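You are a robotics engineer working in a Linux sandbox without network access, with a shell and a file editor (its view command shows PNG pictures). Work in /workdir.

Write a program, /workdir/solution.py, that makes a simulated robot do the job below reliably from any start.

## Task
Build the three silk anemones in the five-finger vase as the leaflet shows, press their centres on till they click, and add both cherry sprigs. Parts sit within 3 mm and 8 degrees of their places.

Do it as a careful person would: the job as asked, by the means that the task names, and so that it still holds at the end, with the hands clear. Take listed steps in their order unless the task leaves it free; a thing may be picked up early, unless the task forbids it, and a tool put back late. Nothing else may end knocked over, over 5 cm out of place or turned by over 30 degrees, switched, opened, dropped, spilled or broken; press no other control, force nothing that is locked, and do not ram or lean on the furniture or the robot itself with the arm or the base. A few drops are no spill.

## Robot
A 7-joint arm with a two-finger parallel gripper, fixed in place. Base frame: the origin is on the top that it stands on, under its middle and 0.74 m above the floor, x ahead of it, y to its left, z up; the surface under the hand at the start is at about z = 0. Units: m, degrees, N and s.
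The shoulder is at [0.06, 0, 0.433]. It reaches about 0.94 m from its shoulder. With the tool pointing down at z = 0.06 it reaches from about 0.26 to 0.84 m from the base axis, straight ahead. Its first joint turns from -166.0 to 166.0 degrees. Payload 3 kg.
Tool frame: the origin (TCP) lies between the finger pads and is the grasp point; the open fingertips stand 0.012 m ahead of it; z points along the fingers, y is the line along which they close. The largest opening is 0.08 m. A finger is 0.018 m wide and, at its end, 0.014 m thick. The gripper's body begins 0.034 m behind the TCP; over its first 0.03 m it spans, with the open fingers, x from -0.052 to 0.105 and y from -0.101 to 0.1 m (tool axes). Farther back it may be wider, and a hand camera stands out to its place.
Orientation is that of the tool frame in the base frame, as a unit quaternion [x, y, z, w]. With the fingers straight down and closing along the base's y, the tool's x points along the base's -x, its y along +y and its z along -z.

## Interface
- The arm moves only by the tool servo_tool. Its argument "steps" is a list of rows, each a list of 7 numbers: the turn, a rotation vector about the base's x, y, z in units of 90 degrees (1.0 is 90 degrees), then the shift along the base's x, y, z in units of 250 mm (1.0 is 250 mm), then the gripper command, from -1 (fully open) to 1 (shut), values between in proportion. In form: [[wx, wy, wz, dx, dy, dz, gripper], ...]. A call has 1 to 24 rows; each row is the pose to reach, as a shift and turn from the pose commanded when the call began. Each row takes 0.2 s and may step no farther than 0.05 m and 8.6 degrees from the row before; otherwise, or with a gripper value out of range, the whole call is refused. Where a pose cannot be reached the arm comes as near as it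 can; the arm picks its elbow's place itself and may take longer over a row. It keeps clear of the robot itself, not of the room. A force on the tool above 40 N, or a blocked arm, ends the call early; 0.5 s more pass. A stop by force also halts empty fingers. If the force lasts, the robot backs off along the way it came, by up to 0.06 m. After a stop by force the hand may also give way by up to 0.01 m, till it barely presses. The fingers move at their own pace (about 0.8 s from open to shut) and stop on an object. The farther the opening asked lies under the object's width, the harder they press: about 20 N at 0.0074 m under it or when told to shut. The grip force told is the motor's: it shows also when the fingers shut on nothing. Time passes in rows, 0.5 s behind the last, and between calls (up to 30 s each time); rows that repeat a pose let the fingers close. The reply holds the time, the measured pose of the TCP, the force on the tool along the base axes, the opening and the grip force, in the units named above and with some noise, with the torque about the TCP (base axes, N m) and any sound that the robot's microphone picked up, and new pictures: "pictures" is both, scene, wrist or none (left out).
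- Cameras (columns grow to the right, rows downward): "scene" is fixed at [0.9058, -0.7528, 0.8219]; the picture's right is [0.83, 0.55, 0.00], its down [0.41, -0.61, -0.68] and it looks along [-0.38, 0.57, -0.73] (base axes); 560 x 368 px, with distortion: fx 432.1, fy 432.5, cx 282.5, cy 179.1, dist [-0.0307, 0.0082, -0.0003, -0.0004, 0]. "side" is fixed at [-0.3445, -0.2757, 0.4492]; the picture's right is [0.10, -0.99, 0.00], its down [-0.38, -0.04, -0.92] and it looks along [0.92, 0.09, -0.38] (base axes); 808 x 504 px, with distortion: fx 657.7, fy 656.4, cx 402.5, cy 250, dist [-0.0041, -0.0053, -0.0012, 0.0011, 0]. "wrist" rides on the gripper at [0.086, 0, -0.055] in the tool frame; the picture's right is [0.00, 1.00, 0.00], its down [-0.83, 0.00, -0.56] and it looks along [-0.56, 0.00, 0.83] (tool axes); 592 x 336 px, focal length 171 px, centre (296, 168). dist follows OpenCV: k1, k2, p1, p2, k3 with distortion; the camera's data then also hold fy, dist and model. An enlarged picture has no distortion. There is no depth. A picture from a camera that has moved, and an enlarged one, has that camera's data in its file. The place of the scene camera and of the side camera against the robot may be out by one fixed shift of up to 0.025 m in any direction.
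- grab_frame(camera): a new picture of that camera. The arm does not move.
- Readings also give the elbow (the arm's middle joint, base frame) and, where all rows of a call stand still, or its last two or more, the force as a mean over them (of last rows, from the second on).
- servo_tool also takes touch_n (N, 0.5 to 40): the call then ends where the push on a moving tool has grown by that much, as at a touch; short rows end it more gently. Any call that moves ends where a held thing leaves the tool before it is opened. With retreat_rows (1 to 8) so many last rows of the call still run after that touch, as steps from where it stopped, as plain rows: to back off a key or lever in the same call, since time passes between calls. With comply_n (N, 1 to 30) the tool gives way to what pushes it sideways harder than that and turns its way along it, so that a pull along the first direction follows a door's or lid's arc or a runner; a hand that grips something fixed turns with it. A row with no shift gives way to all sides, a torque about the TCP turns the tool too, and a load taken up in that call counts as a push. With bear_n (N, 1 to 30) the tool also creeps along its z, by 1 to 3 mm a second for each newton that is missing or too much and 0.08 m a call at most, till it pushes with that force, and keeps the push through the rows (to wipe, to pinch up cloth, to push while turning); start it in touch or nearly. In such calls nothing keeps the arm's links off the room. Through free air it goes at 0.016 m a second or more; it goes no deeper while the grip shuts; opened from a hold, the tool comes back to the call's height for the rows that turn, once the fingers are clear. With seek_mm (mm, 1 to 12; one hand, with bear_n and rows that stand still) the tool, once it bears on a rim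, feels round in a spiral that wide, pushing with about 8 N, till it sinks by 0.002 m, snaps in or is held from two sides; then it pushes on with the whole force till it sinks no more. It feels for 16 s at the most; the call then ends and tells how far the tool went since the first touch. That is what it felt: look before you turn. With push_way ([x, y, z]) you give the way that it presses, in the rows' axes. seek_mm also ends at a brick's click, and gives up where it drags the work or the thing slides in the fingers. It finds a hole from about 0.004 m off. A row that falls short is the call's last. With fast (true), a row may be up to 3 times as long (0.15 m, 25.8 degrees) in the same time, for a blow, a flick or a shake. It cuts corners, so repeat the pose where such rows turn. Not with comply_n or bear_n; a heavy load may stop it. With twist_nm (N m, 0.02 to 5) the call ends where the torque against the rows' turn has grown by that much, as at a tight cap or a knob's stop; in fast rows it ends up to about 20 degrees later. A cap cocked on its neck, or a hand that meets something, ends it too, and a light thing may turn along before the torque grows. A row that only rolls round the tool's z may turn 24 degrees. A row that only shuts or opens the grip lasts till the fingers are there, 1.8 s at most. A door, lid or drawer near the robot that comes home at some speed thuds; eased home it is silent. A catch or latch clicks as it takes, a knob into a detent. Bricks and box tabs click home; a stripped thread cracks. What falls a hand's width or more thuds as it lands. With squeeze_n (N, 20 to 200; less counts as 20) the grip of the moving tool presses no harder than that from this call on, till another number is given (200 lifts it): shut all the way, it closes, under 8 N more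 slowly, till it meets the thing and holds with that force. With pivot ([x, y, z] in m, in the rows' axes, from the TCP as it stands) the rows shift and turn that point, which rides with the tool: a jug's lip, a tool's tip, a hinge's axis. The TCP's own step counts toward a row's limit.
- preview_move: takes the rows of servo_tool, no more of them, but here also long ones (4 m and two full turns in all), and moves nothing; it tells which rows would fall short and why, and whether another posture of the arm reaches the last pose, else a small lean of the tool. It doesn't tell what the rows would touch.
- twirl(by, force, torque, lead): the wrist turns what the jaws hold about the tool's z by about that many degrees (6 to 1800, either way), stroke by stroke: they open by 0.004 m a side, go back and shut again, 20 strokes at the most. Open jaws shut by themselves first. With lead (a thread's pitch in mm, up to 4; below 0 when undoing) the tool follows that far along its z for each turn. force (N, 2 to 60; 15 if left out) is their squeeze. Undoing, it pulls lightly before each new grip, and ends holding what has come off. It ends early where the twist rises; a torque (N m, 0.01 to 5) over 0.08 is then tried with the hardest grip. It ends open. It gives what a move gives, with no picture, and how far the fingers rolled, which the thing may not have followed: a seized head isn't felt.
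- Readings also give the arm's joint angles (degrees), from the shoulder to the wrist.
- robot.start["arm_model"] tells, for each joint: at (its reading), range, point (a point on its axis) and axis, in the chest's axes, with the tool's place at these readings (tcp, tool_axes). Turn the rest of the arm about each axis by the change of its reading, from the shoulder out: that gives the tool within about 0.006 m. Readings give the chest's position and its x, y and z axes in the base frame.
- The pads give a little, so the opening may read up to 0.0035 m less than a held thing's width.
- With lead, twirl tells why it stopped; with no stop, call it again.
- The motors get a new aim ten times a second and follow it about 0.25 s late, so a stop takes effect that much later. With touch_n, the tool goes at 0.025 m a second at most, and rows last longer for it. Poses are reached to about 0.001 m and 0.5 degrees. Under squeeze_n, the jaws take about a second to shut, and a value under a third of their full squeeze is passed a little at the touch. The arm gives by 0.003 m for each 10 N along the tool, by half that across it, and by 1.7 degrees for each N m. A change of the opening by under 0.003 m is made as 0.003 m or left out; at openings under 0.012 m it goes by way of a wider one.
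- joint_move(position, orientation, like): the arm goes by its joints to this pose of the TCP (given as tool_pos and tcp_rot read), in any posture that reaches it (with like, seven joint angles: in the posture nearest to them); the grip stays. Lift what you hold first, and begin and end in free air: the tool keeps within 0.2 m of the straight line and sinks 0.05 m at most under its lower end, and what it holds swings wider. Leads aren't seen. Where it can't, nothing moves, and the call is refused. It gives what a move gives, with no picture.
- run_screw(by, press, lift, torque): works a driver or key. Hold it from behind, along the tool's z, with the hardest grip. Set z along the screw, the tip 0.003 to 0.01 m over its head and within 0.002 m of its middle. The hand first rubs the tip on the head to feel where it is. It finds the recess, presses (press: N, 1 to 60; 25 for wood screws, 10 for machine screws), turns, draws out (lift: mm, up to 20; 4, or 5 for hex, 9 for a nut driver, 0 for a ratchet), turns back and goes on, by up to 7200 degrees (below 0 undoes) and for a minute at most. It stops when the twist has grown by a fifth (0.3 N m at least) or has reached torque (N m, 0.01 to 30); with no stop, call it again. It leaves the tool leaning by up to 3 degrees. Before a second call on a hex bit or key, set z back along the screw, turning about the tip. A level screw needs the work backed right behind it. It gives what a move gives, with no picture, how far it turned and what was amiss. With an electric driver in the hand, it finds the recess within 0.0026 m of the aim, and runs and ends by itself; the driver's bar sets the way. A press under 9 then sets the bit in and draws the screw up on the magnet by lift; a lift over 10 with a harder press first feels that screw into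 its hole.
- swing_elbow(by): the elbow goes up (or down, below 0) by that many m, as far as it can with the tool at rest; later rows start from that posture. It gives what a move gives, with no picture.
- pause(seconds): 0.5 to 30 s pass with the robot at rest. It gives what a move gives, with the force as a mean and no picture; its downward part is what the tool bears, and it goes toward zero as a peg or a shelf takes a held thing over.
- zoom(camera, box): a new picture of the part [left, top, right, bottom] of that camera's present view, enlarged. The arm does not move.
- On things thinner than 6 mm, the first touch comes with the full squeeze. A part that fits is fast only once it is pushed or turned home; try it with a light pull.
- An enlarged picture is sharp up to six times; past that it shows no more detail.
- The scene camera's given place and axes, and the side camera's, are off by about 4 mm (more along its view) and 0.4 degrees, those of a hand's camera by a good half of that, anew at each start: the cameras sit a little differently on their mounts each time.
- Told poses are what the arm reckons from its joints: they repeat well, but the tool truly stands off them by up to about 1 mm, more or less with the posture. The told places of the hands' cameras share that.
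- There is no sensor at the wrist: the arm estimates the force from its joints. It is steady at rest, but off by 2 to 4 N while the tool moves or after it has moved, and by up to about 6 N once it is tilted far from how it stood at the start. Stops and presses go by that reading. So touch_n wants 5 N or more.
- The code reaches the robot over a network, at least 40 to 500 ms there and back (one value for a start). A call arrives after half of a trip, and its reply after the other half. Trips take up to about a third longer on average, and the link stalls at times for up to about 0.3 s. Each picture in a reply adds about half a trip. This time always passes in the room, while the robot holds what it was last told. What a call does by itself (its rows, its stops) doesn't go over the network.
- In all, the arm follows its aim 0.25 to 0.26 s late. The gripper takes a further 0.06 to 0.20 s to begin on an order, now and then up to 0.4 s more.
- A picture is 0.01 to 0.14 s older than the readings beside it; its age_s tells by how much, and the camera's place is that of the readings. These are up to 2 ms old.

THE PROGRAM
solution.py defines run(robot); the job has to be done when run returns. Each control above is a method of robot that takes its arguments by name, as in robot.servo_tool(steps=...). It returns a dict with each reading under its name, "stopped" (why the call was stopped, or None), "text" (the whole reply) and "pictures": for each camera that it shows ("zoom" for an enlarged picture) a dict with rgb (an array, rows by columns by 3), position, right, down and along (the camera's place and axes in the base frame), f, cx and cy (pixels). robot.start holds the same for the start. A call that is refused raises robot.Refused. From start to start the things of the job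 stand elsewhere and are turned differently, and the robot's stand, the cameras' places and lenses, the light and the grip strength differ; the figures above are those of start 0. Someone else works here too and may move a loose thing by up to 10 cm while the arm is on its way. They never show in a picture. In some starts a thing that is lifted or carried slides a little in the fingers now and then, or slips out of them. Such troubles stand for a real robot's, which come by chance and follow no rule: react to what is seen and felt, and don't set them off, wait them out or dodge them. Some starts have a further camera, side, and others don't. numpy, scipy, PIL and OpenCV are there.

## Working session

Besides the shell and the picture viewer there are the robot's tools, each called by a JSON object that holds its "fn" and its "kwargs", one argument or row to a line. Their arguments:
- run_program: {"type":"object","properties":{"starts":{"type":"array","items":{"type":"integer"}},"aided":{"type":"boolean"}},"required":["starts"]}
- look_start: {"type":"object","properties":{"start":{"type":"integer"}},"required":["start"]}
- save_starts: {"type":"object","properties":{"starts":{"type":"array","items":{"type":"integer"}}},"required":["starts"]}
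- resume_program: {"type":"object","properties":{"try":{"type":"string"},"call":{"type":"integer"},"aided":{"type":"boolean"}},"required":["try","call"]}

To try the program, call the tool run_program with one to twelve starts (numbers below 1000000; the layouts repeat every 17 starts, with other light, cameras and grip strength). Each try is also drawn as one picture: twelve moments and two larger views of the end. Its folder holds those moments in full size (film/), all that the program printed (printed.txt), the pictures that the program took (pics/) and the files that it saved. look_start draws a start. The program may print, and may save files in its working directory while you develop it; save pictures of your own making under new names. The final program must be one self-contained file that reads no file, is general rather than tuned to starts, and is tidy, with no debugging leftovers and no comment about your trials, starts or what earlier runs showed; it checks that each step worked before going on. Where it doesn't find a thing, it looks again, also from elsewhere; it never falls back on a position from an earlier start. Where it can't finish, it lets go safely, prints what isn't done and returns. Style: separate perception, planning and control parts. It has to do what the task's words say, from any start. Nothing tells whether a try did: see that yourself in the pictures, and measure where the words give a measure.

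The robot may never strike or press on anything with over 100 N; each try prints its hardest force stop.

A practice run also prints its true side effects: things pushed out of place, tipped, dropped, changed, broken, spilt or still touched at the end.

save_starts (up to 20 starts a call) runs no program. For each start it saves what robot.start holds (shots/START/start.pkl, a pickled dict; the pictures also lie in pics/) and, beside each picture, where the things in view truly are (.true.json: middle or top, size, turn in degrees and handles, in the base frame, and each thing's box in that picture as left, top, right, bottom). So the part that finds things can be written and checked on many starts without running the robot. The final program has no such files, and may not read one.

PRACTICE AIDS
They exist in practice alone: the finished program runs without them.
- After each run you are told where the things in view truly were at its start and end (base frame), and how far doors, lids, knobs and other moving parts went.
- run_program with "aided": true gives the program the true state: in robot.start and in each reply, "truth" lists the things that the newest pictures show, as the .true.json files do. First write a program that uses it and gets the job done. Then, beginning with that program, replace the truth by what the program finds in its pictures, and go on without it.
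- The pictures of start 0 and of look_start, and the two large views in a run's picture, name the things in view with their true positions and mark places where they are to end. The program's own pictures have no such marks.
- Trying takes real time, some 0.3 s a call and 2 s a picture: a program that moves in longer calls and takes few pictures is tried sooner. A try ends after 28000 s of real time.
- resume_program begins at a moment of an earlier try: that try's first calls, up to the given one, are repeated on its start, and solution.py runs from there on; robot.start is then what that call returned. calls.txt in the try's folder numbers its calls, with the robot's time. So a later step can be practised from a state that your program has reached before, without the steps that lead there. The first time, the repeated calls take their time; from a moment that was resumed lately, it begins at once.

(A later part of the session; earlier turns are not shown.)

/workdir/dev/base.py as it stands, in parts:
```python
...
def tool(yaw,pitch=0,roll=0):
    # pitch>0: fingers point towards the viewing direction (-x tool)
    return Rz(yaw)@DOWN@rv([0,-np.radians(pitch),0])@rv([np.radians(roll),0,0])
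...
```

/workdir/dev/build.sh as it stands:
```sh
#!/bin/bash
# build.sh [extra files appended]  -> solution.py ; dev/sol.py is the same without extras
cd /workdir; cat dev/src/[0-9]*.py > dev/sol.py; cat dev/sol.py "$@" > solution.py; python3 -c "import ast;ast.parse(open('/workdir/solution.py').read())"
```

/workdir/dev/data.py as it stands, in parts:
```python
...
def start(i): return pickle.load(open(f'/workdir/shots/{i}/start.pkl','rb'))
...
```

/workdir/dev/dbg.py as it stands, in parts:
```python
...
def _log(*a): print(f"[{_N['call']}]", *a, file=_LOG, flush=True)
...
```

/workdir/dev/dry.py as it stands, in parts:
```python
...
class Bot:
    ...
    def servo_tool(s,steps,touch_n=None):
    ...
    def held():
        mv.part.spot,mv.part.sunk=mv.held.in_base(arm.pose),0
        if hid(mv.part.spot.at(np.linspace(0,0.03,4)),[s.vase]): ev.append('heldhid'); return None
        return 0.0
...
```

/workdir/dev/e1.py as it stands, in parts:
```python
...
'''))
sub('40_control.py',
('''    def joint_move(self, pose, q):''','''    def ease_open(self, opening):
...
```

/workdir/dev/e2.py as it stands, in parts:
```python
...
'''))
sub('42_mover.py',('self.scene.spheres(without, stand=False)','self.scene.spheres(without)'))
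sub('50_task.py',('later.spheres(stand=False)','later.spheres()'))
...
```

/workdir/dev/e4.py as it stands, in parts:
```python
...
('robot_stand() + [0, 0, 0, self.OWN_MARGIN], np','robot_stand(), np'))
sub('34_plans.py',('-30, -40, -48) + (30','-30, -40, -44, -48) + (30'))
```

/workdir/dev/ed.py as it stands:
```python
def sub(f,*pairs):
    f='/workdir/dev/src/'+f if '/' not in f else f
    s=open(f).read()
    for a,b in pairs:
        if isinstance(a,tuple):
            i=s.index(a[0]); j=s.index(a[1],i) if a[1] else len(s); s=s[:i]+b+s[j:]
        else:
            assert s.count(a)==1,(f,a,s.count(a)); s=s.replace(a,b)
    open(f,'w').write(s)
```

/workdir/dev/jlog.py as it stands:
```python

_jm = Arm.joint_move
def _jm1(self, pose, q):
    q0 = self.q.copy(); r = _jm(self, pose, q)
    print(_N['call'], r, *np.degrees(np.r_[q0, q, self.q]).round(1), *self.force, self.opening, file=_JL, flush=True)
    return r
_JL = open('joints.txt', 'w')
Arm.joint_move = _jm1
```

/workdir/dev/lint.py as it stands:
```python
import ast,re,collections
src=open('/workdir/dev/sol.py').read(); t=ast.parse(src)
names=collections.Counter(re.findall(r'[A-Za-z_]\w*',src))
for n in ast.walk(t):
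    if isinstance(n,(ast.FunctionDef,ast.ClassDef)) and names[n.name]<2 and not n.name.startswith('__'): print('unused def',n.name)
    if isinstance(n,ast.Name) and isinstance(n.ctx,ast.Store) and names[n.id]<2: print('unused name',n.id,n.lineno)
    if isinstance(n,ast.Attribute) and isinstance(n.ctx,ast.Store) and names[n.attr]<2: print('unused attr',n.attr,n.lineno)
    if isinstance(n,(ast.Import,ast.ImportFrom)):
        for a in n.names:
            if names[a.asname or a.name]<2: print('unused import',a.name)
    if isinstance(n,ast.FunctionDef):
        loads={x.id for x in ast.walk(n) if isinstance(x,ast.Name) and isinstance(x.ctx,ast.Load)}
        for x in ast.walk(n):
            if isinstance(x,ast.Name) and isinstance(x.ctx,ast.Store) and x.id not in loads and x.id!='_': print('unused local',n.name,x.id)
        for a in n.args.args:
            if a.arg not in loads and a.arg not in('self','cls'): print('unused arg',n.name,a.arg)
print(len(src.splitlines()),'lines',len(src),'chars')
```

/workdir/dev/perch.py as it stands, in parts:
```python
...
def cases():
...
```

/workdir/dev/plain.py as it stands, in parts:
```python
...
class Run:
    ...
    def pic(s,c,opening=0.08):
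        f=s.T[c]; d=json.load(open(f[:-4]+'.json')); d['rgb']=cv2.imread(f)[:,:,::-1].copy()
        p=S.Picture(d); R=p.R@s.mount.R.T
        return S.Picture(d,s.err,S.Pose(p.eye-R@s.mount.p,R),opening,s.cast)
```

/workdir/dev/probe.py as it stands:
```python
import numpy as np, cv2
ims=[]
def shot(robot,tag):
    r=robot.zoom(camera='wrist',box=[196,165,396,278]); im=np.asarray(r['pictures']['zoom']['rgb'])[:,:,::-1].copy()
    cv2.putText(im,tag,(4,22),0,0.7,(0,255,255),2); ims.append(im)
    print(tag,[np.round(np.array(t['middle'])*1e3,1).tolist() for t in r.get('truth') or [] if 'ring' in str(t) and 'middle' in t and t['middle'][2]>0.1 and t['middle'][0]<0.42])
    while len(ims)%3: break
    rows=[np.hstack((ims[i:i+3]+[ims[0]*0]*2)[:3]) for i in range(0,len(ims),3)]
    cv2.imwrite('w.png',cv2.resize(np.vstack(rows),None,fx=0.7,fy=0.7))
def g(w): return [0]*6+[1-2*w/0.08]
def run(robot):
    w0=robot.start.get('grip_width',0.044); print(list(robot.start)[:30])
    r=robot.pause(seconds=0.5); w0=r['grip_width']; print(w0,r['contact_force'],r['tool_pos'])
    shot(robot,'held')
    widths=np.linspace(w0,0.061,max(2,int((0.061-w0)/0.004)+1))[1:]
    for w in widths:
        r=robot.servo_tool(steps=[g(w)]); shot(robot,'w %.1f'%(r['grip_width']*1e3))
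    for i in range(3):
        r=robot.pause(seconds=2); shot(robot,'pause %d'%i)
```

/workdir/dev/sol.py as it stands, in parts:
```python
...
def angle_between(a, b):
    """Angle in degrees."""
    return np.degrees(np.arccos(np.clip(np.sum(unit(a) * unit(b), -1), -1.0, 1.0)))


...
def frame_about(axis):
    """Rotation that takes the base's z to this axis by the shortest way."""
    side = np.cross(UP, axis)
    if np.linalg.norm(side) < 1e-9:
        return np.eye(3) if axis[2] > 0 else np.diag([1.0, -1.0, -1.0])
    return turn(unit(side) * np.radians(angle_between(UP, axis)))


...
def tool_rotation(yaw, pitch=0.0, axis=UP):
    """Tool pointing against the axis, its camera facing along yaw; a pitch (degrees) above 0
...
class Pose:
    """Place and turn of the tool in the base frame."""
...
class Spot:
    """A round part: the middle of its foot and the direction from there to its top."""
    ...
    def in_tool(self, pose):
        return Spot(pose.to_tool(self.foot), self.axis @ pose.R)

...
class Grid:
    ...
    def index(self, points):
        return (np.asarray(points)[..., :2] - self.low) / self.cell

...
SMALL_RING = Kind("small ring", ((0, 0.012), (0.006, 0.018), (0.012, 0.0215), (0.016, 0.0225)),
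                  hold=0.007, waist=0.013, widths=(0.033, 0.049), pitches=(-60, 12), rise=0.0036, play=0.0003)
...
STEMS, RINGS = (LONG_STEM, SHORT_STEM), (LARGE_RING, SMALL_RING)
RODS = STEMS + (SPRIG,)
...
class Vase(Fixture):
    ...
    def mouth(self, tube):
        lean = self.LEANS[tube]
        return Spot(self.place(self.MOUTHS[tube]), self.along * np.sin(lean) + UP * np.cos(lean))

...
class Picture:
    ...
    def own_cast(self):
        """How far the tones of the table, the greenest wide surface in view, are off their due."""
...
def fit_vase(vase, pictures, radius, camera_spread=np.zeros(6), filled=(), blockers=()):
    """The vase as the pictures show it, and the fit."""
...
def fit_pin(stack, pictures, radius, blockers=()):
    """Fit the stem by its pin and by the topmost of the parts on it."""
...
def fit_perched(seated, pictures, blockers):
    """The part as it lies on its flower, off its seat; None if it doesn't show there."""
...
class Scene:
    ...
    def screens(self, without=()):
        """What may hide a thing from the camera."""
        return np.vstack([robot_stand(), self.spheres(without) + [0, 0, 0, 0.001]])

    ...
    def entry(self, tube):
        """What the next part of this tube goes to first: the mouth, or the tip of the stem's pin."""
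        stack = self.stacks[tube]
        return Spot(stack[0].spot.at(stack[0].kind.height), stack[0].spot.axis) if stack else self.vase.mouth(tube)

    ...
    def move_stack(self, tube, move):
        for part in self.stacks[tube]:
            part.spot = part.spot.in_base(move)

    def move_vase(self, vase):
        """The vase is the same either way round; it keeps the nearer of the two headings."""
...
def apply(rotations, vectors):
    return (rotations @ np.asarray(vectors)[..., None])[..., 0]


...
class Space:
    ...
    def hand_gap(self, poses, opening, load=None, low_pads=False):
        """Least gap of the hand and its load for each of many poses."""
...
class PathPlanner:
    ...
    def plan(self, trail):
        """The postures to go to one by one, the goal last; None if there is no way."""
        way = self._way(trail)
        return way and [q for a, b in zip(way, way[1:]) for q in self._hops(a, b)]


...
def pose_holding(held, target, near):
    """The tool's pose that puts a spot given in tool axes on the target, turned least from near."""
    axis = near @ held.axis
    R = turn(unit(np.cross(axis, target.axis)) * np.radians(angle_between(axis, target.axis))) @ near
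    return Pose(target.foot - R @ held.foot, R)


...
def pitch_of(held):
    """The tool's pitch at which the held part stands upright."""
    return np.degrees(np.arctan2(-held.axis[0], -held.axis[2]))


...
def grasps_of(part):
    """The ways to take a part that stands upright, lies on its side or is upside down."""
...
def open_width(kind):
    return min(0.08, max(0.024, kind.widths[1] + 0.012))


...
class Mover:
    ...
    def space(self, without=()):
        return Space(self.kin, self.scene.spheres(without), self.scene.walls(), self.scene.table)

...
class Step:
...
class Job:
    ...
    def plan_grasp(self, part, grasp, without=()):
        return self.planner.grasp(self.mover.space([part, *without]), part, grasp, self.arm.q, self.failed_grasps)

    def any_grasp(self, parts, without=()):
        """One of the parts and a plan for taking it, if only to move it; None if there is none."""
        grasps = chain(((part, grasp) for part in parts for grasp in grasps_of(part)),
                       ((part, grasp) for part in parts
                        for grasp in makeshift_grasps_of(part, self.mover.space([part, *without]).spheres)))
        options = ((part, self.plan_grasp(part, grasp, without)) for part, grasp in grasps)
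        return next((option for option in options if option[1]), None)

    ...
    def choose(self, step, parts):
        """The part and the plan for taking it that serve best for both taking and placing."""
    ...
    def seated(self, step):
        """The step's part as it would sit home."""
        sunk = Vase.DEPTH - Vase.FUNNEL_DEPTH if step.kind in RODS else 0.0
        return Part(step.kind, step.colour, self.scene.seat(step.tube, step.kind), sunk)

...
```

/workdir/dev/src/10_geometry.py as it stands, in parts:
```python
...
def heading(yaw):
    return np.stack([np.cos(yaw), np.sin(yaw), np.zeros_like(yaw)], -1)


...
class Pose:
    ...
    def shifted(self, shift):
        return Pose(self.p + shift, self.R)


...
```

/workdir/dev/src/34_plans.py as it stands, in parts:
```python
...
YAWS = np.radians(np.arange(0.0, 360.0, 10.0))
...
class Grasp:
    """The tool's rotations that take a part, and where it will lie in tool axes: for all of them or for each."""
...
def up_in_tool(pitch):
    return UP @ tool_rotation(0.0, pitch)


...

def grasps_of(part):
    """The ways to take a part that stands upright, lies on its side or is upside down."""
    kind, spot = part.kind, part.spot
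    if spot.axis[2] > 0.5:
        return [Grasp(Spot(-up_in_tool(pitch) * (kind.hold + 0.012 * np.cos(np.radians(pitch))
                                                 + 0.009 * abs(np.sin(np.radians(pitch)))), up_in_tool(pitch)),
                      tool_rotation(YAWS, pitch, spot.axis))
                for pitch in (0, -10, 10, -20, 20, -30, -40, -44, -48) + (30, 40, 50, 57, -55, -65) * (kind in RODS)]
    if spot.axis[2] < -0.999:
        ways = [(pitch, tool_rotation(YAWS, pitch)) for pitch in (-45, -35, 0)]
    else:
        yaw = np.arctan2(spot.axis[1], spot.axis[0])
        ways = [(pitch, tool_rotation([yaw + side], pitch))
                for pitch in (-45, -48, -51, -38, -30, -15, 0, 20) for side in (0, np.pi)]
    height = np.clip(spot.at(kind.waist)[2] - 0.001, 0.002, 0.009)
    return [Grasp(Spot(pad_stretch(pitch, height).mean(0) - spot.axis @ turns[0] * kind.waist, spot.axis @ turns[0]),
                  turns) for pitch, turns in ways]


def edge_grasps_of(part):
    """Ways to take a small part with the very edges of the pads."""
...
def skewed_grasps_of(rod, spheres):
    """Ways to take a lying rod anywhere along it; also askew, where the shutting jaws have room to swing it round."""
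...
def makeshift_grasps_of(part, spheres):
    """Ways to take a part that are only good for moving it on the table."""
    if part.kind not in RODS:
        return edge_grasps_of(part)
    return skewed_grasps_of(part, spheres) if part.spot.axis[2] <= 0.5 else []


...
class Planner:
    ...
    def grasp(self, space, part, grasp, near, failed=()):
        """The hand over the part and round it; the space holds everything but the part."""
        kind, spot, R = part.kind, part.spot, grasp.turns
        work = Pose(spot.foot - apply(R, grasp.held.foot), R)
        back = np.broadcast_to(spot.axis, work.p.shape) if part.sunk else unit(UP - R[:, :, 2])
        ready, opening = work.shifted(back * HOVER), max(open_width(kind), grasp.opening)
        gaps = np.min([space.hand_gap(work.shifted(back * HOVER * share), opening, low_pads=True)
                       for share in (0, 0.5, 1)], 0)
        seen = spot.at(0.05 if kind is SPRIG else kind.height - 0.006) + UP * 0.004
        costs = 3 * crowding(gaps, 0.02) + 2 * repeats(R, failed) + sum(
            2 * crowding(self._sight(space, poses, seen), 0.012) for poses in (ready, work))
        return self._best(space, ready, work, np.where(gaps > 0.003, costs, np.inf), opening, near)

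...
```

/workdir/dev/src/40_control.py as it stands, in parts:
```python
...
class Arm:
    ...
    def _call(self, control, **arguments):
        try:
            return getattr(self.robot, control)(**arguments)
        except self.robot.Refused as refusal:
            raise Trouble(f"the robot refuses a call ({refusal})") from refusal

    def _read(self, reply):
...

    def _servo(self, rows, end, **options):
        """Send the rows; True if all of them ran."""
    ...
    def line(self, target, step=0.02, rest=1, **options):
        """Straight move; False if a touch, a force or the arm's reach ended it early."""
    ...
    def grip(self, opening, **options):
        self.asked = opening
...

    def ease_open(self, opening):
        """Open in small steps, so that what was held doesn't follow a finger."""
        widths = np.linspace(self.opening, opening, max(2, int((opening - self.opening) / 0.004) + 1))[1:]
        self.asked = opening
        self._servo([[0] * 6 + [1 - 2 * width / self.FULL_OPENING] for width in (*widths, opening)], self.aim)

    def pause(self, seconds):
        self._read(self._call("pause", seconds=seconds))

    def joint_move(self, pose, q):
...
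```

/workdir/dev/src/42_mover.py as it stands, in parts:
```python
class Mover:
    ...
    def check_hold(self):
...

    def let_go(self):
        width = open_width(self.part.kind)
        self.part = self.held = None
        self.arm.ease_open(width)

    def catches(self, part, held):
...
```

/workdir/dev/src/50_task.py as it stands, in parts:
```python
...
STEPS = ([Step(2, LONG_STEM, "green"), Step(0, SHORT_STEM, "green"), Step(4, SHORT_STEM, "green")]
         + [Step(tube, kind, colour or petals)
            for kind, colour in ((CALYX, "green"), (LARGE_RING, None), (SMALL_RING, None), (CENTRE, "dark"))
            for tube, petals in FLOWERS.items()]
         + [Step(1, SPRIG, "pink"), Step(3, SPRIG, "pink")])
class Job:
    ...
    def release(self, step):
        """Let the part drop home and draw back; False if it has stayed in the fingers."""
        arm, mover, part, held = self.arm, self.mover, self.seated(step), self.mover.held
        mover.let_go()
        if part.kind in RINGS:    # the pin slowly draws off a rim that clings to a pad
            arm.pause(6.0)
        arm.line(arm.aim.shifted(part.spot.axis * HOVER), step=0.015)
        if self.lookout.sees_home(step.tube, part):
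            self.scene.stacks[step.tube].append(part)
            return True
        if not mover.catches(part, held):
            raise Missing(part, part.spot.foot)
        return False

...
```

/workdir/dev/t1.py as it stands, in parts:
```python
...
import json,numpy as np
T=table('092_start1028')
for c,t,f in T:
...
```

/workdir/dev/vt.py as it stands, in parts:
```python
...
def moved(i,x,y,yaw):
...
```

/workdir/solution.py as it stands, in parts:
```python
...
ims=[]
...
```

View /workdir/runs/097_start1028/w.png

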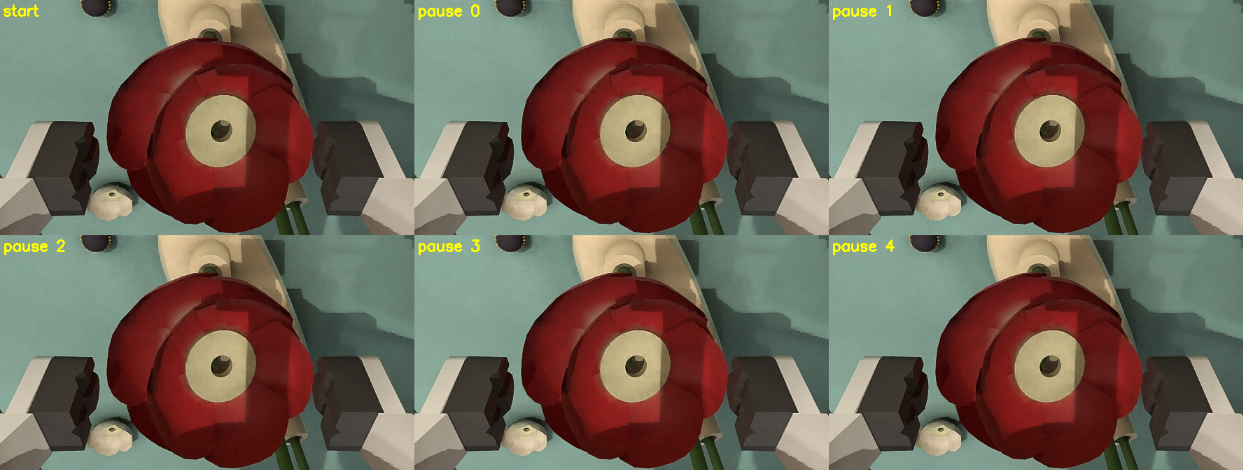

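```bash
cd /workdir; cp dev/final_c.py solution.py; cat dev/plain.py dev/vt.py | head -80; sed -n 280,300p dev/src/26_parts.py
```

```text
"""pictures of a plain run, by call number"""
from data import *
import json,g,fake
class Run:
    def __init__(s,run):
        s.T={c:f for c,t,f in g.table(run)}; s.i=int(run.split('start')[1])%17
        s.mount=S.Arm(fake.Fake(s.i)).mount; s.err=np.zeros(6); s.cast=None
    def pic(s,c,opening=0.08):
        f=s.T[c]; d=json.load(open(f[:-4]+'.json')); d['rgb']=cv2.imread(f)[:,:,::-1].copy()
        p=S.Picture(d); R=p.R@s.mount.R.T
        return S.Picture(d,s.err,S.Pose(p.eye-R@s.mount.p,R),opening,s.cast)
"""planning feasibility with the vase moved"""
from data import *
import os,time
def base(i):
    for d in sorted(glob.glob('/workdir/runs/0[6-8]*_start*'),reverse=True):
        fs=sorted(glob.glob(d+'/state*.pkl'))
        n=int(d.split('start')[1].split('_')[0])
        if len(fs)>=17 and n%17==i and n not in (88,196,97,183,117): return job(os.path.basename(d),int(fs[0][-8:-4]))
def ways(j,st):
    """pitches at which the step can be placed"""
    part=S.Part(st.kind,st.colour,S.Spot(np.array([0.5,0,0.]),S.UP))
    for g in S.grasps_of(part):
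        p=round(S.pitch_of(g.held))
        if st.kind.pitches[0]<=p<=st.kind.pitches[1]:
            pl=j.plan_placing(st.tube,st.kind,g.held)
            if pl: yield p,pl
def check(j,verbose=False):
    s=j.scene; out=[]; s.stacks=[[] for _ in range(5)]; loose=s.loose; s.loose=[]
    for st in S.STEPS:
        if st.tube!=2 or verbose:
            w=list(ways(j,st)) if verbose else next(ways(j,st),None)
            if verbose: print(st,[(p,round(pl.cost,1)) for p,pl in w])
            if not w: out.append(f'{st.kind.name[:5]}{st.tube}')
        part=j.seated(st); s.stacks[st.tube].append(part)
        if st.kind is S.CENTRE and not j.planner.pressing(j.mover.space([s.stacks[st.tube][0],part]),S.Spot(part.spot.at(S.CENTRE.height),part.spot.axis),j.arm.q): out.append(f'press{st.tube}')
    s.stacks=[[] for _ in range(5)]; s.loose=loose
    return out
def moved(i,x,y,yaw):
    j=base(i); j.scene.move_vase(S.Vase(np.array([x,y,0.]),np.radians(yaw))); return j
if __name__=='__main__':
    for i,*v in ((0,0.368,-0.05,116),(3,0.454,0.089,97)):
        j=moved(i,*v); s=j.scene; print(s.walls(), s.vase,[round(float((s.vase.mouth(t).foot-s.walls()[0][0])@s.walls()[0][1]),3) for t in range(5)])
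        t=time.time(); print(check(j,True),time.time()-t)

def fit_freely(part, pictures, spread, blockers):
    """Move the part from a rough guess to where the pictures show it; how well they bear that out.

    Each picture rates the fit by itself, as views from different postures differ by a millimetre or two.
    """
    frame = Pose(part.middle, np.eye(3))
    fit = fit_part(part, pictures, frame, spread, 0.016, blockers)[1]
    part.spot = part.spot.in_base(fit.refine((6, 5, 4, 3, 2.5, 2)).move)
    views = [fit_part(part, [picture], frame, [0.001] * 3 + [2] * 3, 0.003, blockers)[1] for picture in pictures]
    return np.mean([view.score for view in views]) * (min(view.support for view in views) > 0.25)


def fit_perched(seated, pictures, blockers):
    """The part as it lies on its flower, off its seat; None if it doesn't show there."""
    above, axis = seated.spot.at(0.01), seated.spot.axis
    parts = [replace(seated, spot=Spot(foot, axis)) for foot in (above, *circle(above, axis, seated.kind.radius, 8))]
    ratings = [fit_freely(part, pictures, [0.008] * 3 + [12] * 3, blockers)
               * (np.linalg.norm(part.middle - seated.middle) > 0.009) for part in parts]
    return parts[np.argmax(ratings)] if max(ratings) > 0.55 else None
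```

```bash
cd /workdir/dev; cat > perch4.py <<'E'
from vt import *
import plain, perch
def case():
    j=moved(8,0.46,-0.0805,13); r=plain.Run('092_start1028'); s=j.scene; s.loose=[]
    cal=[c for c in sorted(r.T)][6:10]; P=[r.pic(c) for c in cal]
    v,fit=S.fit_vase(s.vase,P,0.012,np.array([0.003]*3+[0.12]*3)); s.move_vase(v); r.err=fit.camera_error; r.cast=np.median([r.pic(c).own_cast() for c in sorted(r.T)[:6]],0)
    tube=int(np.argmin([s.vase.mouth(t).foot[0] for t in range(5)]))
    for t,k0,col in ((tube,S.SHORT_STEM,'red'),(2,S.LONG_STEM,'white'),(4-tube,S.SHORT_STEM,'blue')):
        for k,c in ((k0,'green'),(S.CALYX,'green'),(S.LARGE_RING,col)): s.stacks[t].append(j.seated(S.Step(t,k,c)))
    f=S.fit_pin(s.stacks[tube],[r.pic(364,0.043)],0.005); s.move_stack(tube,f.move)
    return '092_1028',j,tube,'red',[r.pic(377),r.pic(379)],r
def report(run,j,tube,col,P):
    s=j.scene; stack=s.stacks[tube]; seated=j.seated(S.Step(tube,S.SMALL_RING,col)); part=S.fit_perched(seated,P,s.screens(stack+[s.vase]))
    if not part: print(run,'not perched'); return
    below=stack[-1]; F=S.frame_about(below.spot.axis)
    print(run,'middle',(part.middle*1e3).round(1),'rel',((part.spot.foot-below.spot.foot)@F*1e3).round(1),'tilt',round(S.angle_between(part.spot.axis,below.spot.axis)))
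    s.loose.append(part); space=j.mover.space([part])
    def d(plan): return plan and f"pitch {S.pitch_of(part.spot.in_tool(plan.work)):.0f} cost {plan.cost:.1f} closed gap {space.hand_gap(S.Pose(plan.work.p[None],plan.work.R[None]),0.041)[0]*1e3:.1f} at {(plan.work.p*1e3).round()}"
    print('  choose',d(j.choose(S.Step(tube,S.SMALL_RING,col),[part])[1])); o=j.any_grasp([part]); print('  any',d(o and o[1]))
    for g in S.grasps_of(part):
        work=S.Pose(part.spot.foot-S.apply(g.turns,g.held.foot),g.turns)
        a,b=(space.hand_gap(work,w)*1e3 for w in (0.061,0.041))
        print('   ',round(S.pitch_of(g.held)),'open>3:',(a>3).sum(),'closed>1:',((a>3)&(b>1)).sum(),'closed>2:',((a>3)&(b>2)).sum(),'max closed %.1f'%b[a>3].max(initial=-9),d(j.plan_grasp(part,g)))
    return part
if __name__=='__main__':
    c=case(); part=report(*c[:5]); print(c[5].pic(387).tool.p)
    for c in perch.cases(): report(*c)
E
time python3 perch4.py
```

```text
092_1028 middle [ 350.5 -100.8  167.6] rel [-1.3  3.7 14.3] tilt 17
  choose None
  any pitch 0 cost 8.8 closed gap -1.5 at [346. -99. 177.]
    0 open>3: 28 closed>1: 0 closed>2: 0 max closed -1.4 pitch 0 cost 8.8 closed gap -1.5 at [346. -99. 177.]
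    -10 open>3: 31 closed>1: 3 closed>2: 0 max closed 2.0 pitch -10 cost 6.8 closed gap -1.5 at [346. -98. 179.]
    10 open>3: 31 closed>1: 3 closed>2: 0 max closed 2.0 pitch 10 cost 7.4 closed gap 0.3 at [346. -98. 179.]
    -20 open>3: 31 closed>1: 4 closed>2: 3 max closed 3.5 pitch -20 cost 5.9 closed gap -1.5 at [345. -98. 180.]
    20 open>3: 31 closed>1: 4 closed>2: 3 max closed 3.5 pitch 20 cost 6.4 closed gap -1.5 at [345. -98. 180.]
    -30 open>3: 30 closed>1: 3 closed>2: 2 max closed 2.6 pitch -30 cost 2.7 closed gap -1.5 at [345. -98. 180.]
    -40 open>3: 31 closed>1: 4 closed>2: 2 max closed 2.5 pitch -40 cost 2.2 closed gap -1.5 at [345. -98. 180.]
    -44 open>3: 30 closed>1: 3 closed>2: 2 max closed 2.6 pitch -44 cost 2.0 closed gap -1.5 at [345. -98. 180.]
    -48 open>3: 32 closed>1: 5 closed>2: 2 max closed 3.0 pitch -48 cost 2.0 closed gap -1.5 at [345. -98. 180.]
[ 0.34728649 -0.09945383  0.17769085]
034_start20 middle [427.5 111.7 164. ] rel [-14.5  14.   14.3] tilt 9
  choose None
  any pitch -10 cost 2.3 closed gap 2.0 at [428. 114. 176.]
    0 open>3: 0 closed>1: 0 closed>2: 0 max closed -9.0 None
    -10 open>3: 4 closed>1: 4 closed>2: 4 max closed 3.7 pitch -10 cost 2.3 closed gap 2.0 at [428. 114. 176.]
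    10 open>3: 4 closed>1: 4 closed>2: 4 max closed 3.7 pitch 10 cost 2.3 closed gap 2.0 at [428. 114. 176.]
    -20 open>3: 6 closed>1: 6 closed>2: 3 max closed 3.8 pitch -20 cost 2.2 closed gap 1.1 at [428. 114. 177.]
    20 open>3: 6 closed>1: 6 closed>2: 3 max closed 3.8 pitch 20 cost 2.2 closed gap 1.8 at [428. 114. 177.]
    -30 open>3: 6 closed>1: 6 closed>2: 4 max closed 3.3 pitch -30 cost 2.0 closed gap 2.6 at [429. 114. 178.]
    -40 open>3: 7 closed>1: 7 closed>2: 5 max closed 2.8 pitch -40 cost 1.6 closed gap 2.8 at [429. 114. 178.]
    -44 open>3: 6 closed>1: 6 closed>2: 4 max closed 3.3 pitch -44 cost 1.6 closed gap 3.3 at [429. 114. 178.]
    -48 open>3: 5 closed>1: 5 closed>2: 3 max closed 3.3 pitch -48 cost 1.5 closed gap 3.3 at [429. 114. 178.]
034_start21 middle [540.9 -50.7 164.3] rel [16.2 -9.3 12.9] tilt 6
  choose pitch -30 cost 1.9 closed gap 1.5 at [540. -54. 178.]
  any pitch -10 cost 2.4 closed gap 2.2 at [540. -54. 176.]
    0 open>3: 0 closed>1: 0 closed>2: 0 max closed -9.0 None
    -10 open>3: 1 closed>1: 1 closed>2: 1 max closed 2.2 pitch -10 cost 2.4 closed gap 2.2 at [540. -54. 176.]
    10 open>3: 1 closed>1: 1 closed>2: 1 max closed 2.2 pitch 10 cost 2.1 closed gap 2.2 at [540. -54. 176.]
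    -20 open>3: 4 closed>1: 3 closed>2: 1 max closed 2.2 pitch -20 cost 2.1 closed gap 2.2 at [540. -54. 177.]
    20 open>3: 4 closed>1: 3 closed>2: 1 max closed 2.2 pitch 20 cost 1.7 closed gap 2.2 at [540. -54. 177.]
    -30 open>3: 4 closed>1: 4 closed>2: 0 max closed 1.7 pitch -30 cost 1.9 closed gap 1.5 at [540. -54. 178.]
    -40 open>3: 4 closed>1: 3 closed>2: 0 max closed 1.3 pitch -40 cost 2.1 closed gap 1.1 at [540. -54. 178.]
    -44 open>3: 4 closed>1: 4 closed>2: 0 max closed 1.8 pitch -44 cost 2.2 closed gap 1.6 at [540. -54. 178.]
    -48 open>3: 3 closed>1: 3 closed>2: 1 max closed 2.1 pitch -48 cost 2.2 closed gap 1.0 at [540. -54. 178.]
034_start21 middle [541.9  64.6 208.1] rel [18.1 -5.3 13.6] tilt 9
  choose pitch -20 cost 1.6 closed gap 1.8 at [542.  67. 221.]
  any pitch 0 cost 1.5 closed gap -1.5 at [542.  66. 219.]
    0 open>3: 14 closed>1: 8 closed>2: 8 max closed 4.4 pitch 0 cost 1.5 closed gap -1.5 at [542.  66. 219.]
    -10 open>3: 16 closed>1: 11 closed>2: 10 max closed 6.2 pitch -10 cost 1.7 closed gap -0.2 at [542.  67. 220.]
    10 open>3: 16 closed>1: 11 closed>2: 10 max closed 6.2 pitch 10 cost 1.4 closed gap 1.7 at [542.  67. 220.]
    -20 open>3: 15 closed>1: 12 closed>2: 10 max closed 6.7 pitch -20 cost 1.6 closed gap 1.8 at [542.  67. 221.]
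    20 open>3: 15 closed>1: 12 closed>2: 10 max closed 6.7 pitch 20 cost 1.2 closed gap 1.8 at [542.  67. 221.]
    -30 open>3: 18 closed>1: 13 closed>2: 12 max closed 7.4 pitch -30 cost 1.8 closed gap 1.8 at [542.  67. 222.]
    -40 open>3: 18 closed>1: 13 closed>2: 13 max closed 7.5 pitch -40 cost 1.9 closed gap 0.9 at [542.  67. 222.]
    -44 open>3: 18 closed>1: 13 closed>2: 13 max closed 7.4 pitch -44 cost 1.9 closed gap 0.4 at [542.  67. 222.]
    -48 open>3: 18 closed>1: 14 closed>2: 13 max closed 8.0 pitch -48 cost 2.0 closed gap -0.2 at [542.  67. 222.]
040_start21 middle [520.4 169.7 171.8] rel [ -2.2 -10.1  15.1] tilt 3
  choose None
  any pitch -0 cost 1.7 closed gap 2.7 at [521. 172. 183.]
    0 open>3: 36 closed>1: 36 closed>2: 36 max closed 3.4 pitch -0 cost 1.7 closed gap 2.7 at [521. 172. 183.]
    -10 open>3: 36 closed>1: 36 closed>2: 36 max closed 4.1 pitch -10 cost 1.7 closed gap 3.6 at [521. 172. 184.]
    10 open>3: 36 closed>1: 36 closed>2: 36 max closed 4.1 pitch 10 cost 1.5 closed gap 3.2 at [521. 172. 184.]
    -20 open>3: 36 closed>1: 36 closed>2: 36 max closed 4.0 pitch -20 cost 1.7 closed gap 3.1 at [521. 173. 185.]
    20 open>3: 36 closed>1: 36 closed>2: 36 max closed 4.0 pitch 20 cost 1.5 closed gap 3.0 at [521. 173. 185.]
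    -30 open>3: 36 closed>1: 36 closed>2: 36 max closed 4.0 pitch -30 cost 1.6 closed gap 2.4 at [521. 173. 185.]
    -40 open>3: 30 closed>1: 30 closed>2: 30 max closed 4.0 pitch -40 cost 1.7 closed gap 3.0 at [521. 173. 185.]
    -44 open>3: 29 closed>1: 29 closed>2: 29 max closed 3.7 pitch -44 cost 1.9 closed gap 3.2 at [521. 173. 185.]
    -48 open>3: 29 closed>1: 29 closed>2: 29 max closed 4.0 pitch -48 cost 2.0 closed gap 3.3 at [521. 173. 185.]
047_start89 not perched
082_1011 middle [587.2 -66.3 158.6] rel [ 24.3 -11.8  10.1] tilt 23
  choose pitch -20 cost 4.2 closed gap -1.5 at [586. -63. 172.]
  any pitch -20 cost 4.2 closed gap -1.5 at [586. -63. 172.]
    0 open>3: 0 closed>1: 0 closed>2: 0 max closed -9.0 None
    -10 open>3: 0 closed>1: 0 closed>2: 0 max closed -9.0 None
    10 open>3: 0 closed>1: 0 closed>2: 0 max closed -9.0 None
    -20 open>3: 1 closed>1: 0 closed>2: 0 max closed -1.5 pitch -20 cost 4.2 closed gap -1.5 at [586. -63. 172.]
    20 open>3: 1 closed>1: 0 closed>2: 0 max closed -1.5 pitch 20 cost 6.4 closed gap -1.5 at [586. -63. 172.]
    -30 open>3: 2 closed>1: 0 closed>2: 0 max closed -1.1 pitch -30 cost 4.0 closed gap -1.5 at [586. -63. 172.]
    -40 open>3: 2 closed>1: 0 closed>2: 0 max closed -0.4 pitch -40 cost 7.4 closed gap -1.0 at [586. -63. 172.]
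    -44 open>3: 2 closed>1: 0 closed>2: 0 max closed 0.1 pitch -44 cost 7.8 closed gap -0.6 at [586. -63. 172.]
    -48 open>3: 0 closed>1: 0 closed>2: 0 max closed -9.0 None
real	0m19.475s
user	0m19.361s
sys	0m0.151s
```

```bash
cd /workdir/dev; python3 - <<'E'
from ed import sub
sub('34_plans.py',
('''def grasps_of(part):
    """The ways to take a part that stands upright, lies on its side or is upside down."""
    kind, spot = part.kind, part.spot
    if spot.axis[2] > 0.5:
        return [Grasp(Spot(-up_in_tool(pitch) * (kind.hold + 0.012 * np.cos(np.radians(pitch))
                                                 + 0.009 * abs(np.sin(np.radians(pitch)))), up_in_tool(pitch)),
                      tool_rotation(YAWS, pitch, spot.axis))
                for pitch in (0, -10, 10, -20, 20, -30, -40, -44, -48) + (30, 40, 50, 57, -55, -65) * (kind in RODS)]
''','''def top_grasps_of(part, hold):
    """The ways to take a standing part so that the fingertips reach down to this height on it."""
    return [Grasp(Spot(-up_in_tool(pitch) * (hold + 0.012 * np.cos(np.radians(pitch))
                                             + 0.009 * abs(np.sin(np.radians(pitch)))), up_in_tool(pitch)),
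                  tool_rotation(YAWS, pitch, part.spot.axis))
            for pitch in (0, -10, 10, -20, 20, -30, -40, -44, -48) + (30, 40, 50, 57, -55, -65) * (part.kind in RODS)]


def grasps_of(part):
    """The ways to take a part that stands upright, lies on its side or is upside down."""
    kind, spot = part.kind, part.spot
    if spot.axis[2] > 0.5:
        return top_grasps_of(part, kind.hold)
'''),
('''    if part.kind not in RODS:
        return edge_grasps_of(part)
    return skewed_grasps_of(part, spheres) if part.spot.axis[2] <= 0.5 else []
''','''    stands = part.spot.axis[2] > 0.5
    if part.kind in RODS:
        return [] if stands else skewed_grasps_of(part, spheres)
    by_the_rim = top_grasps_of(part, part.kind.height - 0.005) if stands and part.kind in RINGS else []
    return by_the_rim + edge_grasps_of(part)
'''),
('''        """The hand over the part and round it; the space holds everything but the part."""''',
'''        """The hand over the part, round it and shut on it; the space holds everything but the part."""'''),
('''                       for share in (0, 0.5, 1)], 0)
        seen =''','''                       for share in (0, 0.5, 1)]
                      + [space.hand_gap(work, np.mean(kind.widths), low_pads=True) + 0.0015], 0)
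        seen ='''))
E
cd ..; dev/build.sh; cd dev; python3 perch4.py | grep -v '^    '; sed -n '/def pick(self/,/mover.check_hold()/p' src/50_task.py | head -5; grep -n "def fit_resting" -A22 src/26_parts.py; grep -n "def fit_held" -A22 src/26_parts.py
```

```text
092_1028 middle [ 350.5 -100.8  167.6] rel [-1.3  3.7 14.3] tilt 17
  choose None
  any pitch -10 cost 7.4 closed gap 2.0 at [346. -98. 179.]
[ 0.34728649 -0.09945383  0.17769085]
034_start20 middle [427.5 111.7 164. ] rel [-14.5  14.   14.3] tilt 9
  choose None
  any pitch -10 cost 2.3 closed gap 2.0 at [428. 114. 176.]
034_start21 middle [540.9 -50.7 164.3] rel [16.2 -9.3 12.9] tilt 6
  choose pitch -30 cost 2.4 closed gap 1.5 at [540. -54. 178.]
  any pitch -10 cost 2.5 closed gap 2.2 at [540. -54. 176.]
034_start21 middle [541.9  64.6 208.1] rel [18.1 -5.3 13.6] tilt 9
  choose pitch -20 cost 2.0 closed gap 4.9 at [542.  67. 221.]
  any pitch 0 cost 1.8 closed gap 4.4 at [542.  66. 219.]
040_start21 middle [520.4 169.7 171.8] rel [ -2.2 -10.1  15.1] tilt 3
  choose None
  any pitch -0 cost 1.9 closed gap 3.3 at [521. 172. 183.]
047_start89 not perched
082_1011 middle [587.2 -66.3 158.6] rel [ 24.3 -11.8  10.1] tilt 23
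  choose None
  any pitch -30 cost 3.1 closed gap 2.2 at [585. -62. 176.]
    def pick(self, part, plan):
        arm, mover, kind, held = self.arm, self.mover, part.kind, part.spot.in_tool(plan.work)
        self.failed_grasps.append(plan.work.R)
        arm.grip(plan.opening)
        mover.travel(plan)
104:def fit_resting(part, picture, radius, blockers):
105-    """Fit a part on the table or in the rack; a rod that has dropped back into its hole may lean there."""
106-    upright = part.spot.axis[2] > 0.9
107-    lean, spin = 1.5 if part.sunk else 0.0, 0.0 if upright else 4.0
108-    frame = Pose(part.spot.at(part.sunk) if upright else part.middle, np.eye(3))
109-
110-    def fit_at(spot):
111-        return fit_part(replace(part, spot=spot), [picture], frame, [radius / 2, radius / 2, 0.0002, lean, lean, spin],
112-                        radius, blockers)
113-    first = fit_at(part.spot)
114-    if not part.sunk or first[1].support > 0.6:
115-        return first
116-    axes = unit(UP + heading(YAWS[::4]) * np.tan(np.radians(Rack.LEAN)))
117-    best = max((fit_at(Spot(frame.p - axis * part.sunk, axis)) for axis in axes), key=lambda found: found[1].score)
118-    return best if best[1].score > first[1].score + 0.15 else first
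119-
120-
121-def blossoms_show(picture, spot):
122-    """Whether a sprig's head shows at this spot; from above it hides the shaft."""
123-    return np.mean(picture.colour_at("pink", circle(spot.at(0.1), spot.axis, 0.006, 16), 0.0)) > 0.4
124-
125-
126-def fit_from(part, start, picture, spread, radius, blockers=()):
147:def fit_held_rod(part, picture, blockers):
148-    """The nearest swing at which the rod's foot shows; a stem's collar and tip then tell how far it has slid."""
149-    def sound(found):
150-        return found[1].support > SURE and foot_shows(picture, part.kind, found[0], blockers)
151-    first = fit_part(part, [picture], picture.tool, [0.001, 0.0007, 0.001, 1.5, 2, 0], 0.005, blockers)
152-    others = (fit_from(part, swung(part.spot, picture.tool, 0, swing), picture, [0.002, 0.002, 0.004, 3, 3, 0], 0.004,
153-                       blockers) for size in range(0, 28, 3) for swing in {size, -size})
154-    better = (other for other in others if other[1].merit > first[1].merit + 0.08)
155-    spot, fit = best = next(filter(sound, chain([first], better)), first)
156-    for length in np.arange(-0.008, 0.021, 0.004) if part.kind in STEMS and fit.support < 0.85 else ():
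157-        other = fit_from(part, slid(part.kind, spot, picture, length), picture, [0.001] * 3 + [1, 1, 0], 0.002,
158-                         blockers)
159-        if sound(other) and other[1].merit > max(fit.merit + 0.1, best[1].merit):
160-            best = other
161-    return best
162-
163-
164:def fit_held(part, picture, blockers):
165-    """Where the part sits in the fingers; it may have slid or swung since it was last seen."""
166-    if part.kind in RODS:
167-        return fit_held_rod(part, picture, blockers)
168-    spot, best = fit_part(part, [picture], picture.tool, [0.002, 0.0007, 0.001, 1.5, 4, 0], 0.005)
169-    score = best.score + 0.06
170-    for roll, swing in [(roll, swing) for swing in (0, -16, 16, -32, 32) for roll in (0, -12, 12)]:
171-        if best.support > 0.72:
172-            break
173-        other, fit = fit_from(part, swung(part.spot, picture.tool, roll, swing), picture,
174-                              [0.005, 0.002, 0.005, 12, 12, 0], 0.012)
175-        if fit.score - 0.002 * abs(swing) > score:
176-            spot, best, score = other, fit, fit.score - 0.002 * abs(swing)
177-    return spot, best
178-
179-
180-def shaft_share(part, picture, points, blockers):
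181-    """The share of these places at which a rod like this one shows; a half if they are out of sight."""
182-    points = points[~picture.behind_hand(points, 0.0015) & ~hidden_by(blockers, picture.eye, points)
183-                    & picture.inside(picture.project(points))]
184-    if len(points) < 3:
185-        return 0.5
186-    if part.kind in STEMS:
```

```bash
cd /workdir; ls runs/092_start1028 runs/096_start1028; tail -8 runs/096_start1028/calls.txt; python3 - <<'E'
s=open('dev/probe.py').read()
s=s[:s.index('def run(robot)')]+'''def run(robot):
    import time; time.sleep(0.05)
    w0=robot.start['grip_width']
    widths=np.linspace(w0,0.061,max(2,int((0.061-w0)/0.004)+1))[1:]
    r=robot.servo_tool(steps=[g(w) for w in (*widths,0.061)]); print(w0,r['clock'],r['grip_width'],r['contact_force'])
'''
open('solution.py','w').write(s)
E
```

```text
runs/092_start1028:
calls.txt
film
film.png
pics
printed.txt
solution.py

runs/096_start1028:
calls.txt
film
film.png
pics
printed.txt
solution.py
w.png
369 485.6 s servo_tool
370 485.7 s zoom
371 487.8 s servo_tool
372 487.9 s zoom
373 491.6 s pause
374 491.8 s zoom
375 495.5 s pause
376 495.6 s zoom
```

{"fn": "resume_program", "kwargs": {
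  "try": "092_start1028",
  "call": 370,
  "aided": true
}}

```text
start 1028: the program ran to its end; ended at 488 s after 1 calls; force stops 0; side effects: none; picture: runs/098_start1028/film.png
truly, at the start (base frame, m): five-finger vase middle [0.46, -0.08, 0.04], turned 13.0 degrees; short flower stem middle [0.186, 0.076, 0.065], turned -10.0 degrees; calyx middle [0.308, -0.212, 0.005], turned -22.0 degrees; large petal ring middle [0.696, -0.239, 0.009], turned -39.0 degrees; small petal ring middle [0.648, -0.141, 0.008], turned -94.0 degrees; long flower stem middle [0.316, 0.053, 0.083], turned -10.0 degrees; calyx middle [0.102, -0.146, 0.005], turned -22.0 degrees; large petal ring middle [0.644, -0.022, 0.009], turned 116.0 degrees; small petal ring middle [0.59, -0.227, 0.008], turned -52.0 degrees; short flower stem middle [0.23, 0.068, 0.065], turned -10.0 degrees; calyx middle [0.185, -0.189, 0.005], turned 167.0 degrees; large petal ring middle [0.456, -0.24, 0.009], turned 122.0 degrees; small petal ring middle [0.794, -0.255, 0.008], turned -44.0 degrees; cherry blossom sprig middle [0.359, 0.045, 0.063], turned -10.0 degrees; cherry blossom sprig middle [0.273, 0.061, 0.063], turned -10.0 degrees; flower centre middle [0.375, -0.174, 0.01], turned -166.0 degrees
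truly, at the end (base frame, m): five-finger vase middle [0.46, -0.08, 0.04], turned 13.0 degrees; short flower stem middle [0.55, -0.059, 0.106], turned -40.0 degrees; calyx middle [0.36, -0.105, 0.142], turned 14.0 degrees; large petal ring middle [0.356, -0.106, 0.155], turned -40.0 degrees; small petal ring middle [0.355, -0.106, 0.158], turned -83.0 degrees; long flower stem middle [0.46, -0.08, 0.126], turned -50.0 degrees; calyx middle [0.461, -0.081, 0.182], turned 57.0 degrees; large petal ring middle [0.461, -0.081, 0.196], turned 46.0 degrees; small petal ring middle [0.59, -0.227, 0.008], turned -52.0 degrees; short flower stem middle [0.37, -0.102, 0.106], turned -40.0 degrees; calyx middle [0.561, -0.056, 0.142], turned -154.0 degrees; large petal ring middle [0.565, -0.055, 0.155], turned 111.0 degrees; small petal ring middle [0.794, -0.255, 0.008], turned -44.0 degrees; cherry blossom sprig middle [0.36, 0.045, 0.063], turned -10.0 degrees; cherry blossom sprig middle [0.273, 0.061, 0.063], turned -10.0 degrees; flower centre middle [0.375, -0.174, 0.01], turned -166.0 degrees
0.0429 487.8 0.0609 [-1.8, -0.9, 0.9]
```

```bash
cd /workdir/dev; grep -n "pause" src/*.py; python3 - <<'E'
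from ed import sub
sub('40_control.py',
('''    def ease_open(self, opening):
        """Open in small steps, so that what was held doesn't follow a finger."""
        widths = np.linspace(self.opening, opening, max(2, int((opening - self.opening) / 0.004) + 1))[1:]
        self.asked = opening
        self._servo([[0] * 6 + [1 - 2 * width / self.FULL_OPENING] for width in (*widths, opening)], self.aim)

    def pause(self, seconds):
        self._read(self._call("pause", seconds=seconds))
''','''    def ease_open(self, opening, dwell):
        """Open in small steps of so many rows each, so that what was held doesn't follow a finger."""
        widths = np.linspace(self.opening, opening, max(2, int((opening - self.opening) / 0.004) + 1))[1:]
        rows = [[0] * 6 + [1 - 2 * width / self.FULL_OPENING] for width in (*widths, opening) for _ in range(dwell)]
        self.asked = opening
        for at in range(0, len(rows), 24):
            self._servo(rows[at:at + 24], self.aim)
'''))
sub('42_mover.py',
('''        width = open_width(self.part.kind)
        self.part = self.held = None
        self.arm.ease_open(width)
''','''        """A ring's thin rim may cling to a pad; what the ring rests on needs time to draw it off."""
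        kind, self.part, self.held = self.part.kind, None, None
        self.arm.ease_open(open_width(kind), 14 if kind in RINGS else 1)
'''))
sub('50_task.py',
('''        if part.kind in RINGS:    # the pin slowly draws off a rim that clings to a pad
            arm.pause(6.0)
''',''))
E
cat > inj2.py <<'E'

_ins = Job.insert
_DONE, _RND = set(), np.random.default_rng()
def _insert(self, tube, entry, depth, wary):
    arm, mover, kind = self.arm, self.mover, self.mover.part.kind
    if kind is SMALL_RING and (tube, kind) not in _DONE:
        _DONE.add((tube, kind))
        level = pose_holding(mover.held, entry, arm.pose.R)
        off = frame_about(entry.axis) @ heading(np.array(_RND.uniform(0, 2 * np.pi))) * _RND.uniform(0.005, 0.013)
        above = level.shifted(off + entry.axis * ((arm.pose.p - level.p) @ entry.axis))
        arm.line(above); arm.line(level.shifted(off + entry.axis * 0.003), step=0.005, touch_n=8)
        _log('!! INJECT', tube, kind.name, off * 1e3)
        arm.grip(open_width(kind)); arm.line(above); arm.slipped = True; mover.check_hold()
    return _ins(self, tube, entry, depth, wary)
Job.insert = _insert
STEPS[:] = STEPS[:-5]
E
cd ..; dev/build.sh dev/dbg.py dev/jlog.py dev/inj2.py; python3 dev/lint.py; grep -n "def heading" -A4 dev/src/10_geometry.py
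```

```text
src/40_control.py:114:    def pause(self, seconds):
src/40_control.py:115:        self._read(self._call("pause", seconds=seconds))
src/50_task.py:254:            arm.pause(6.0)
2939 lines 146605 chars
27:def heading(yaw):
28-    return np.stack([np.cos(yaw), np.sin(yaw), np.zeros_like(yaw)], -1)
29-
30-
31-def frame_about(axis):
```

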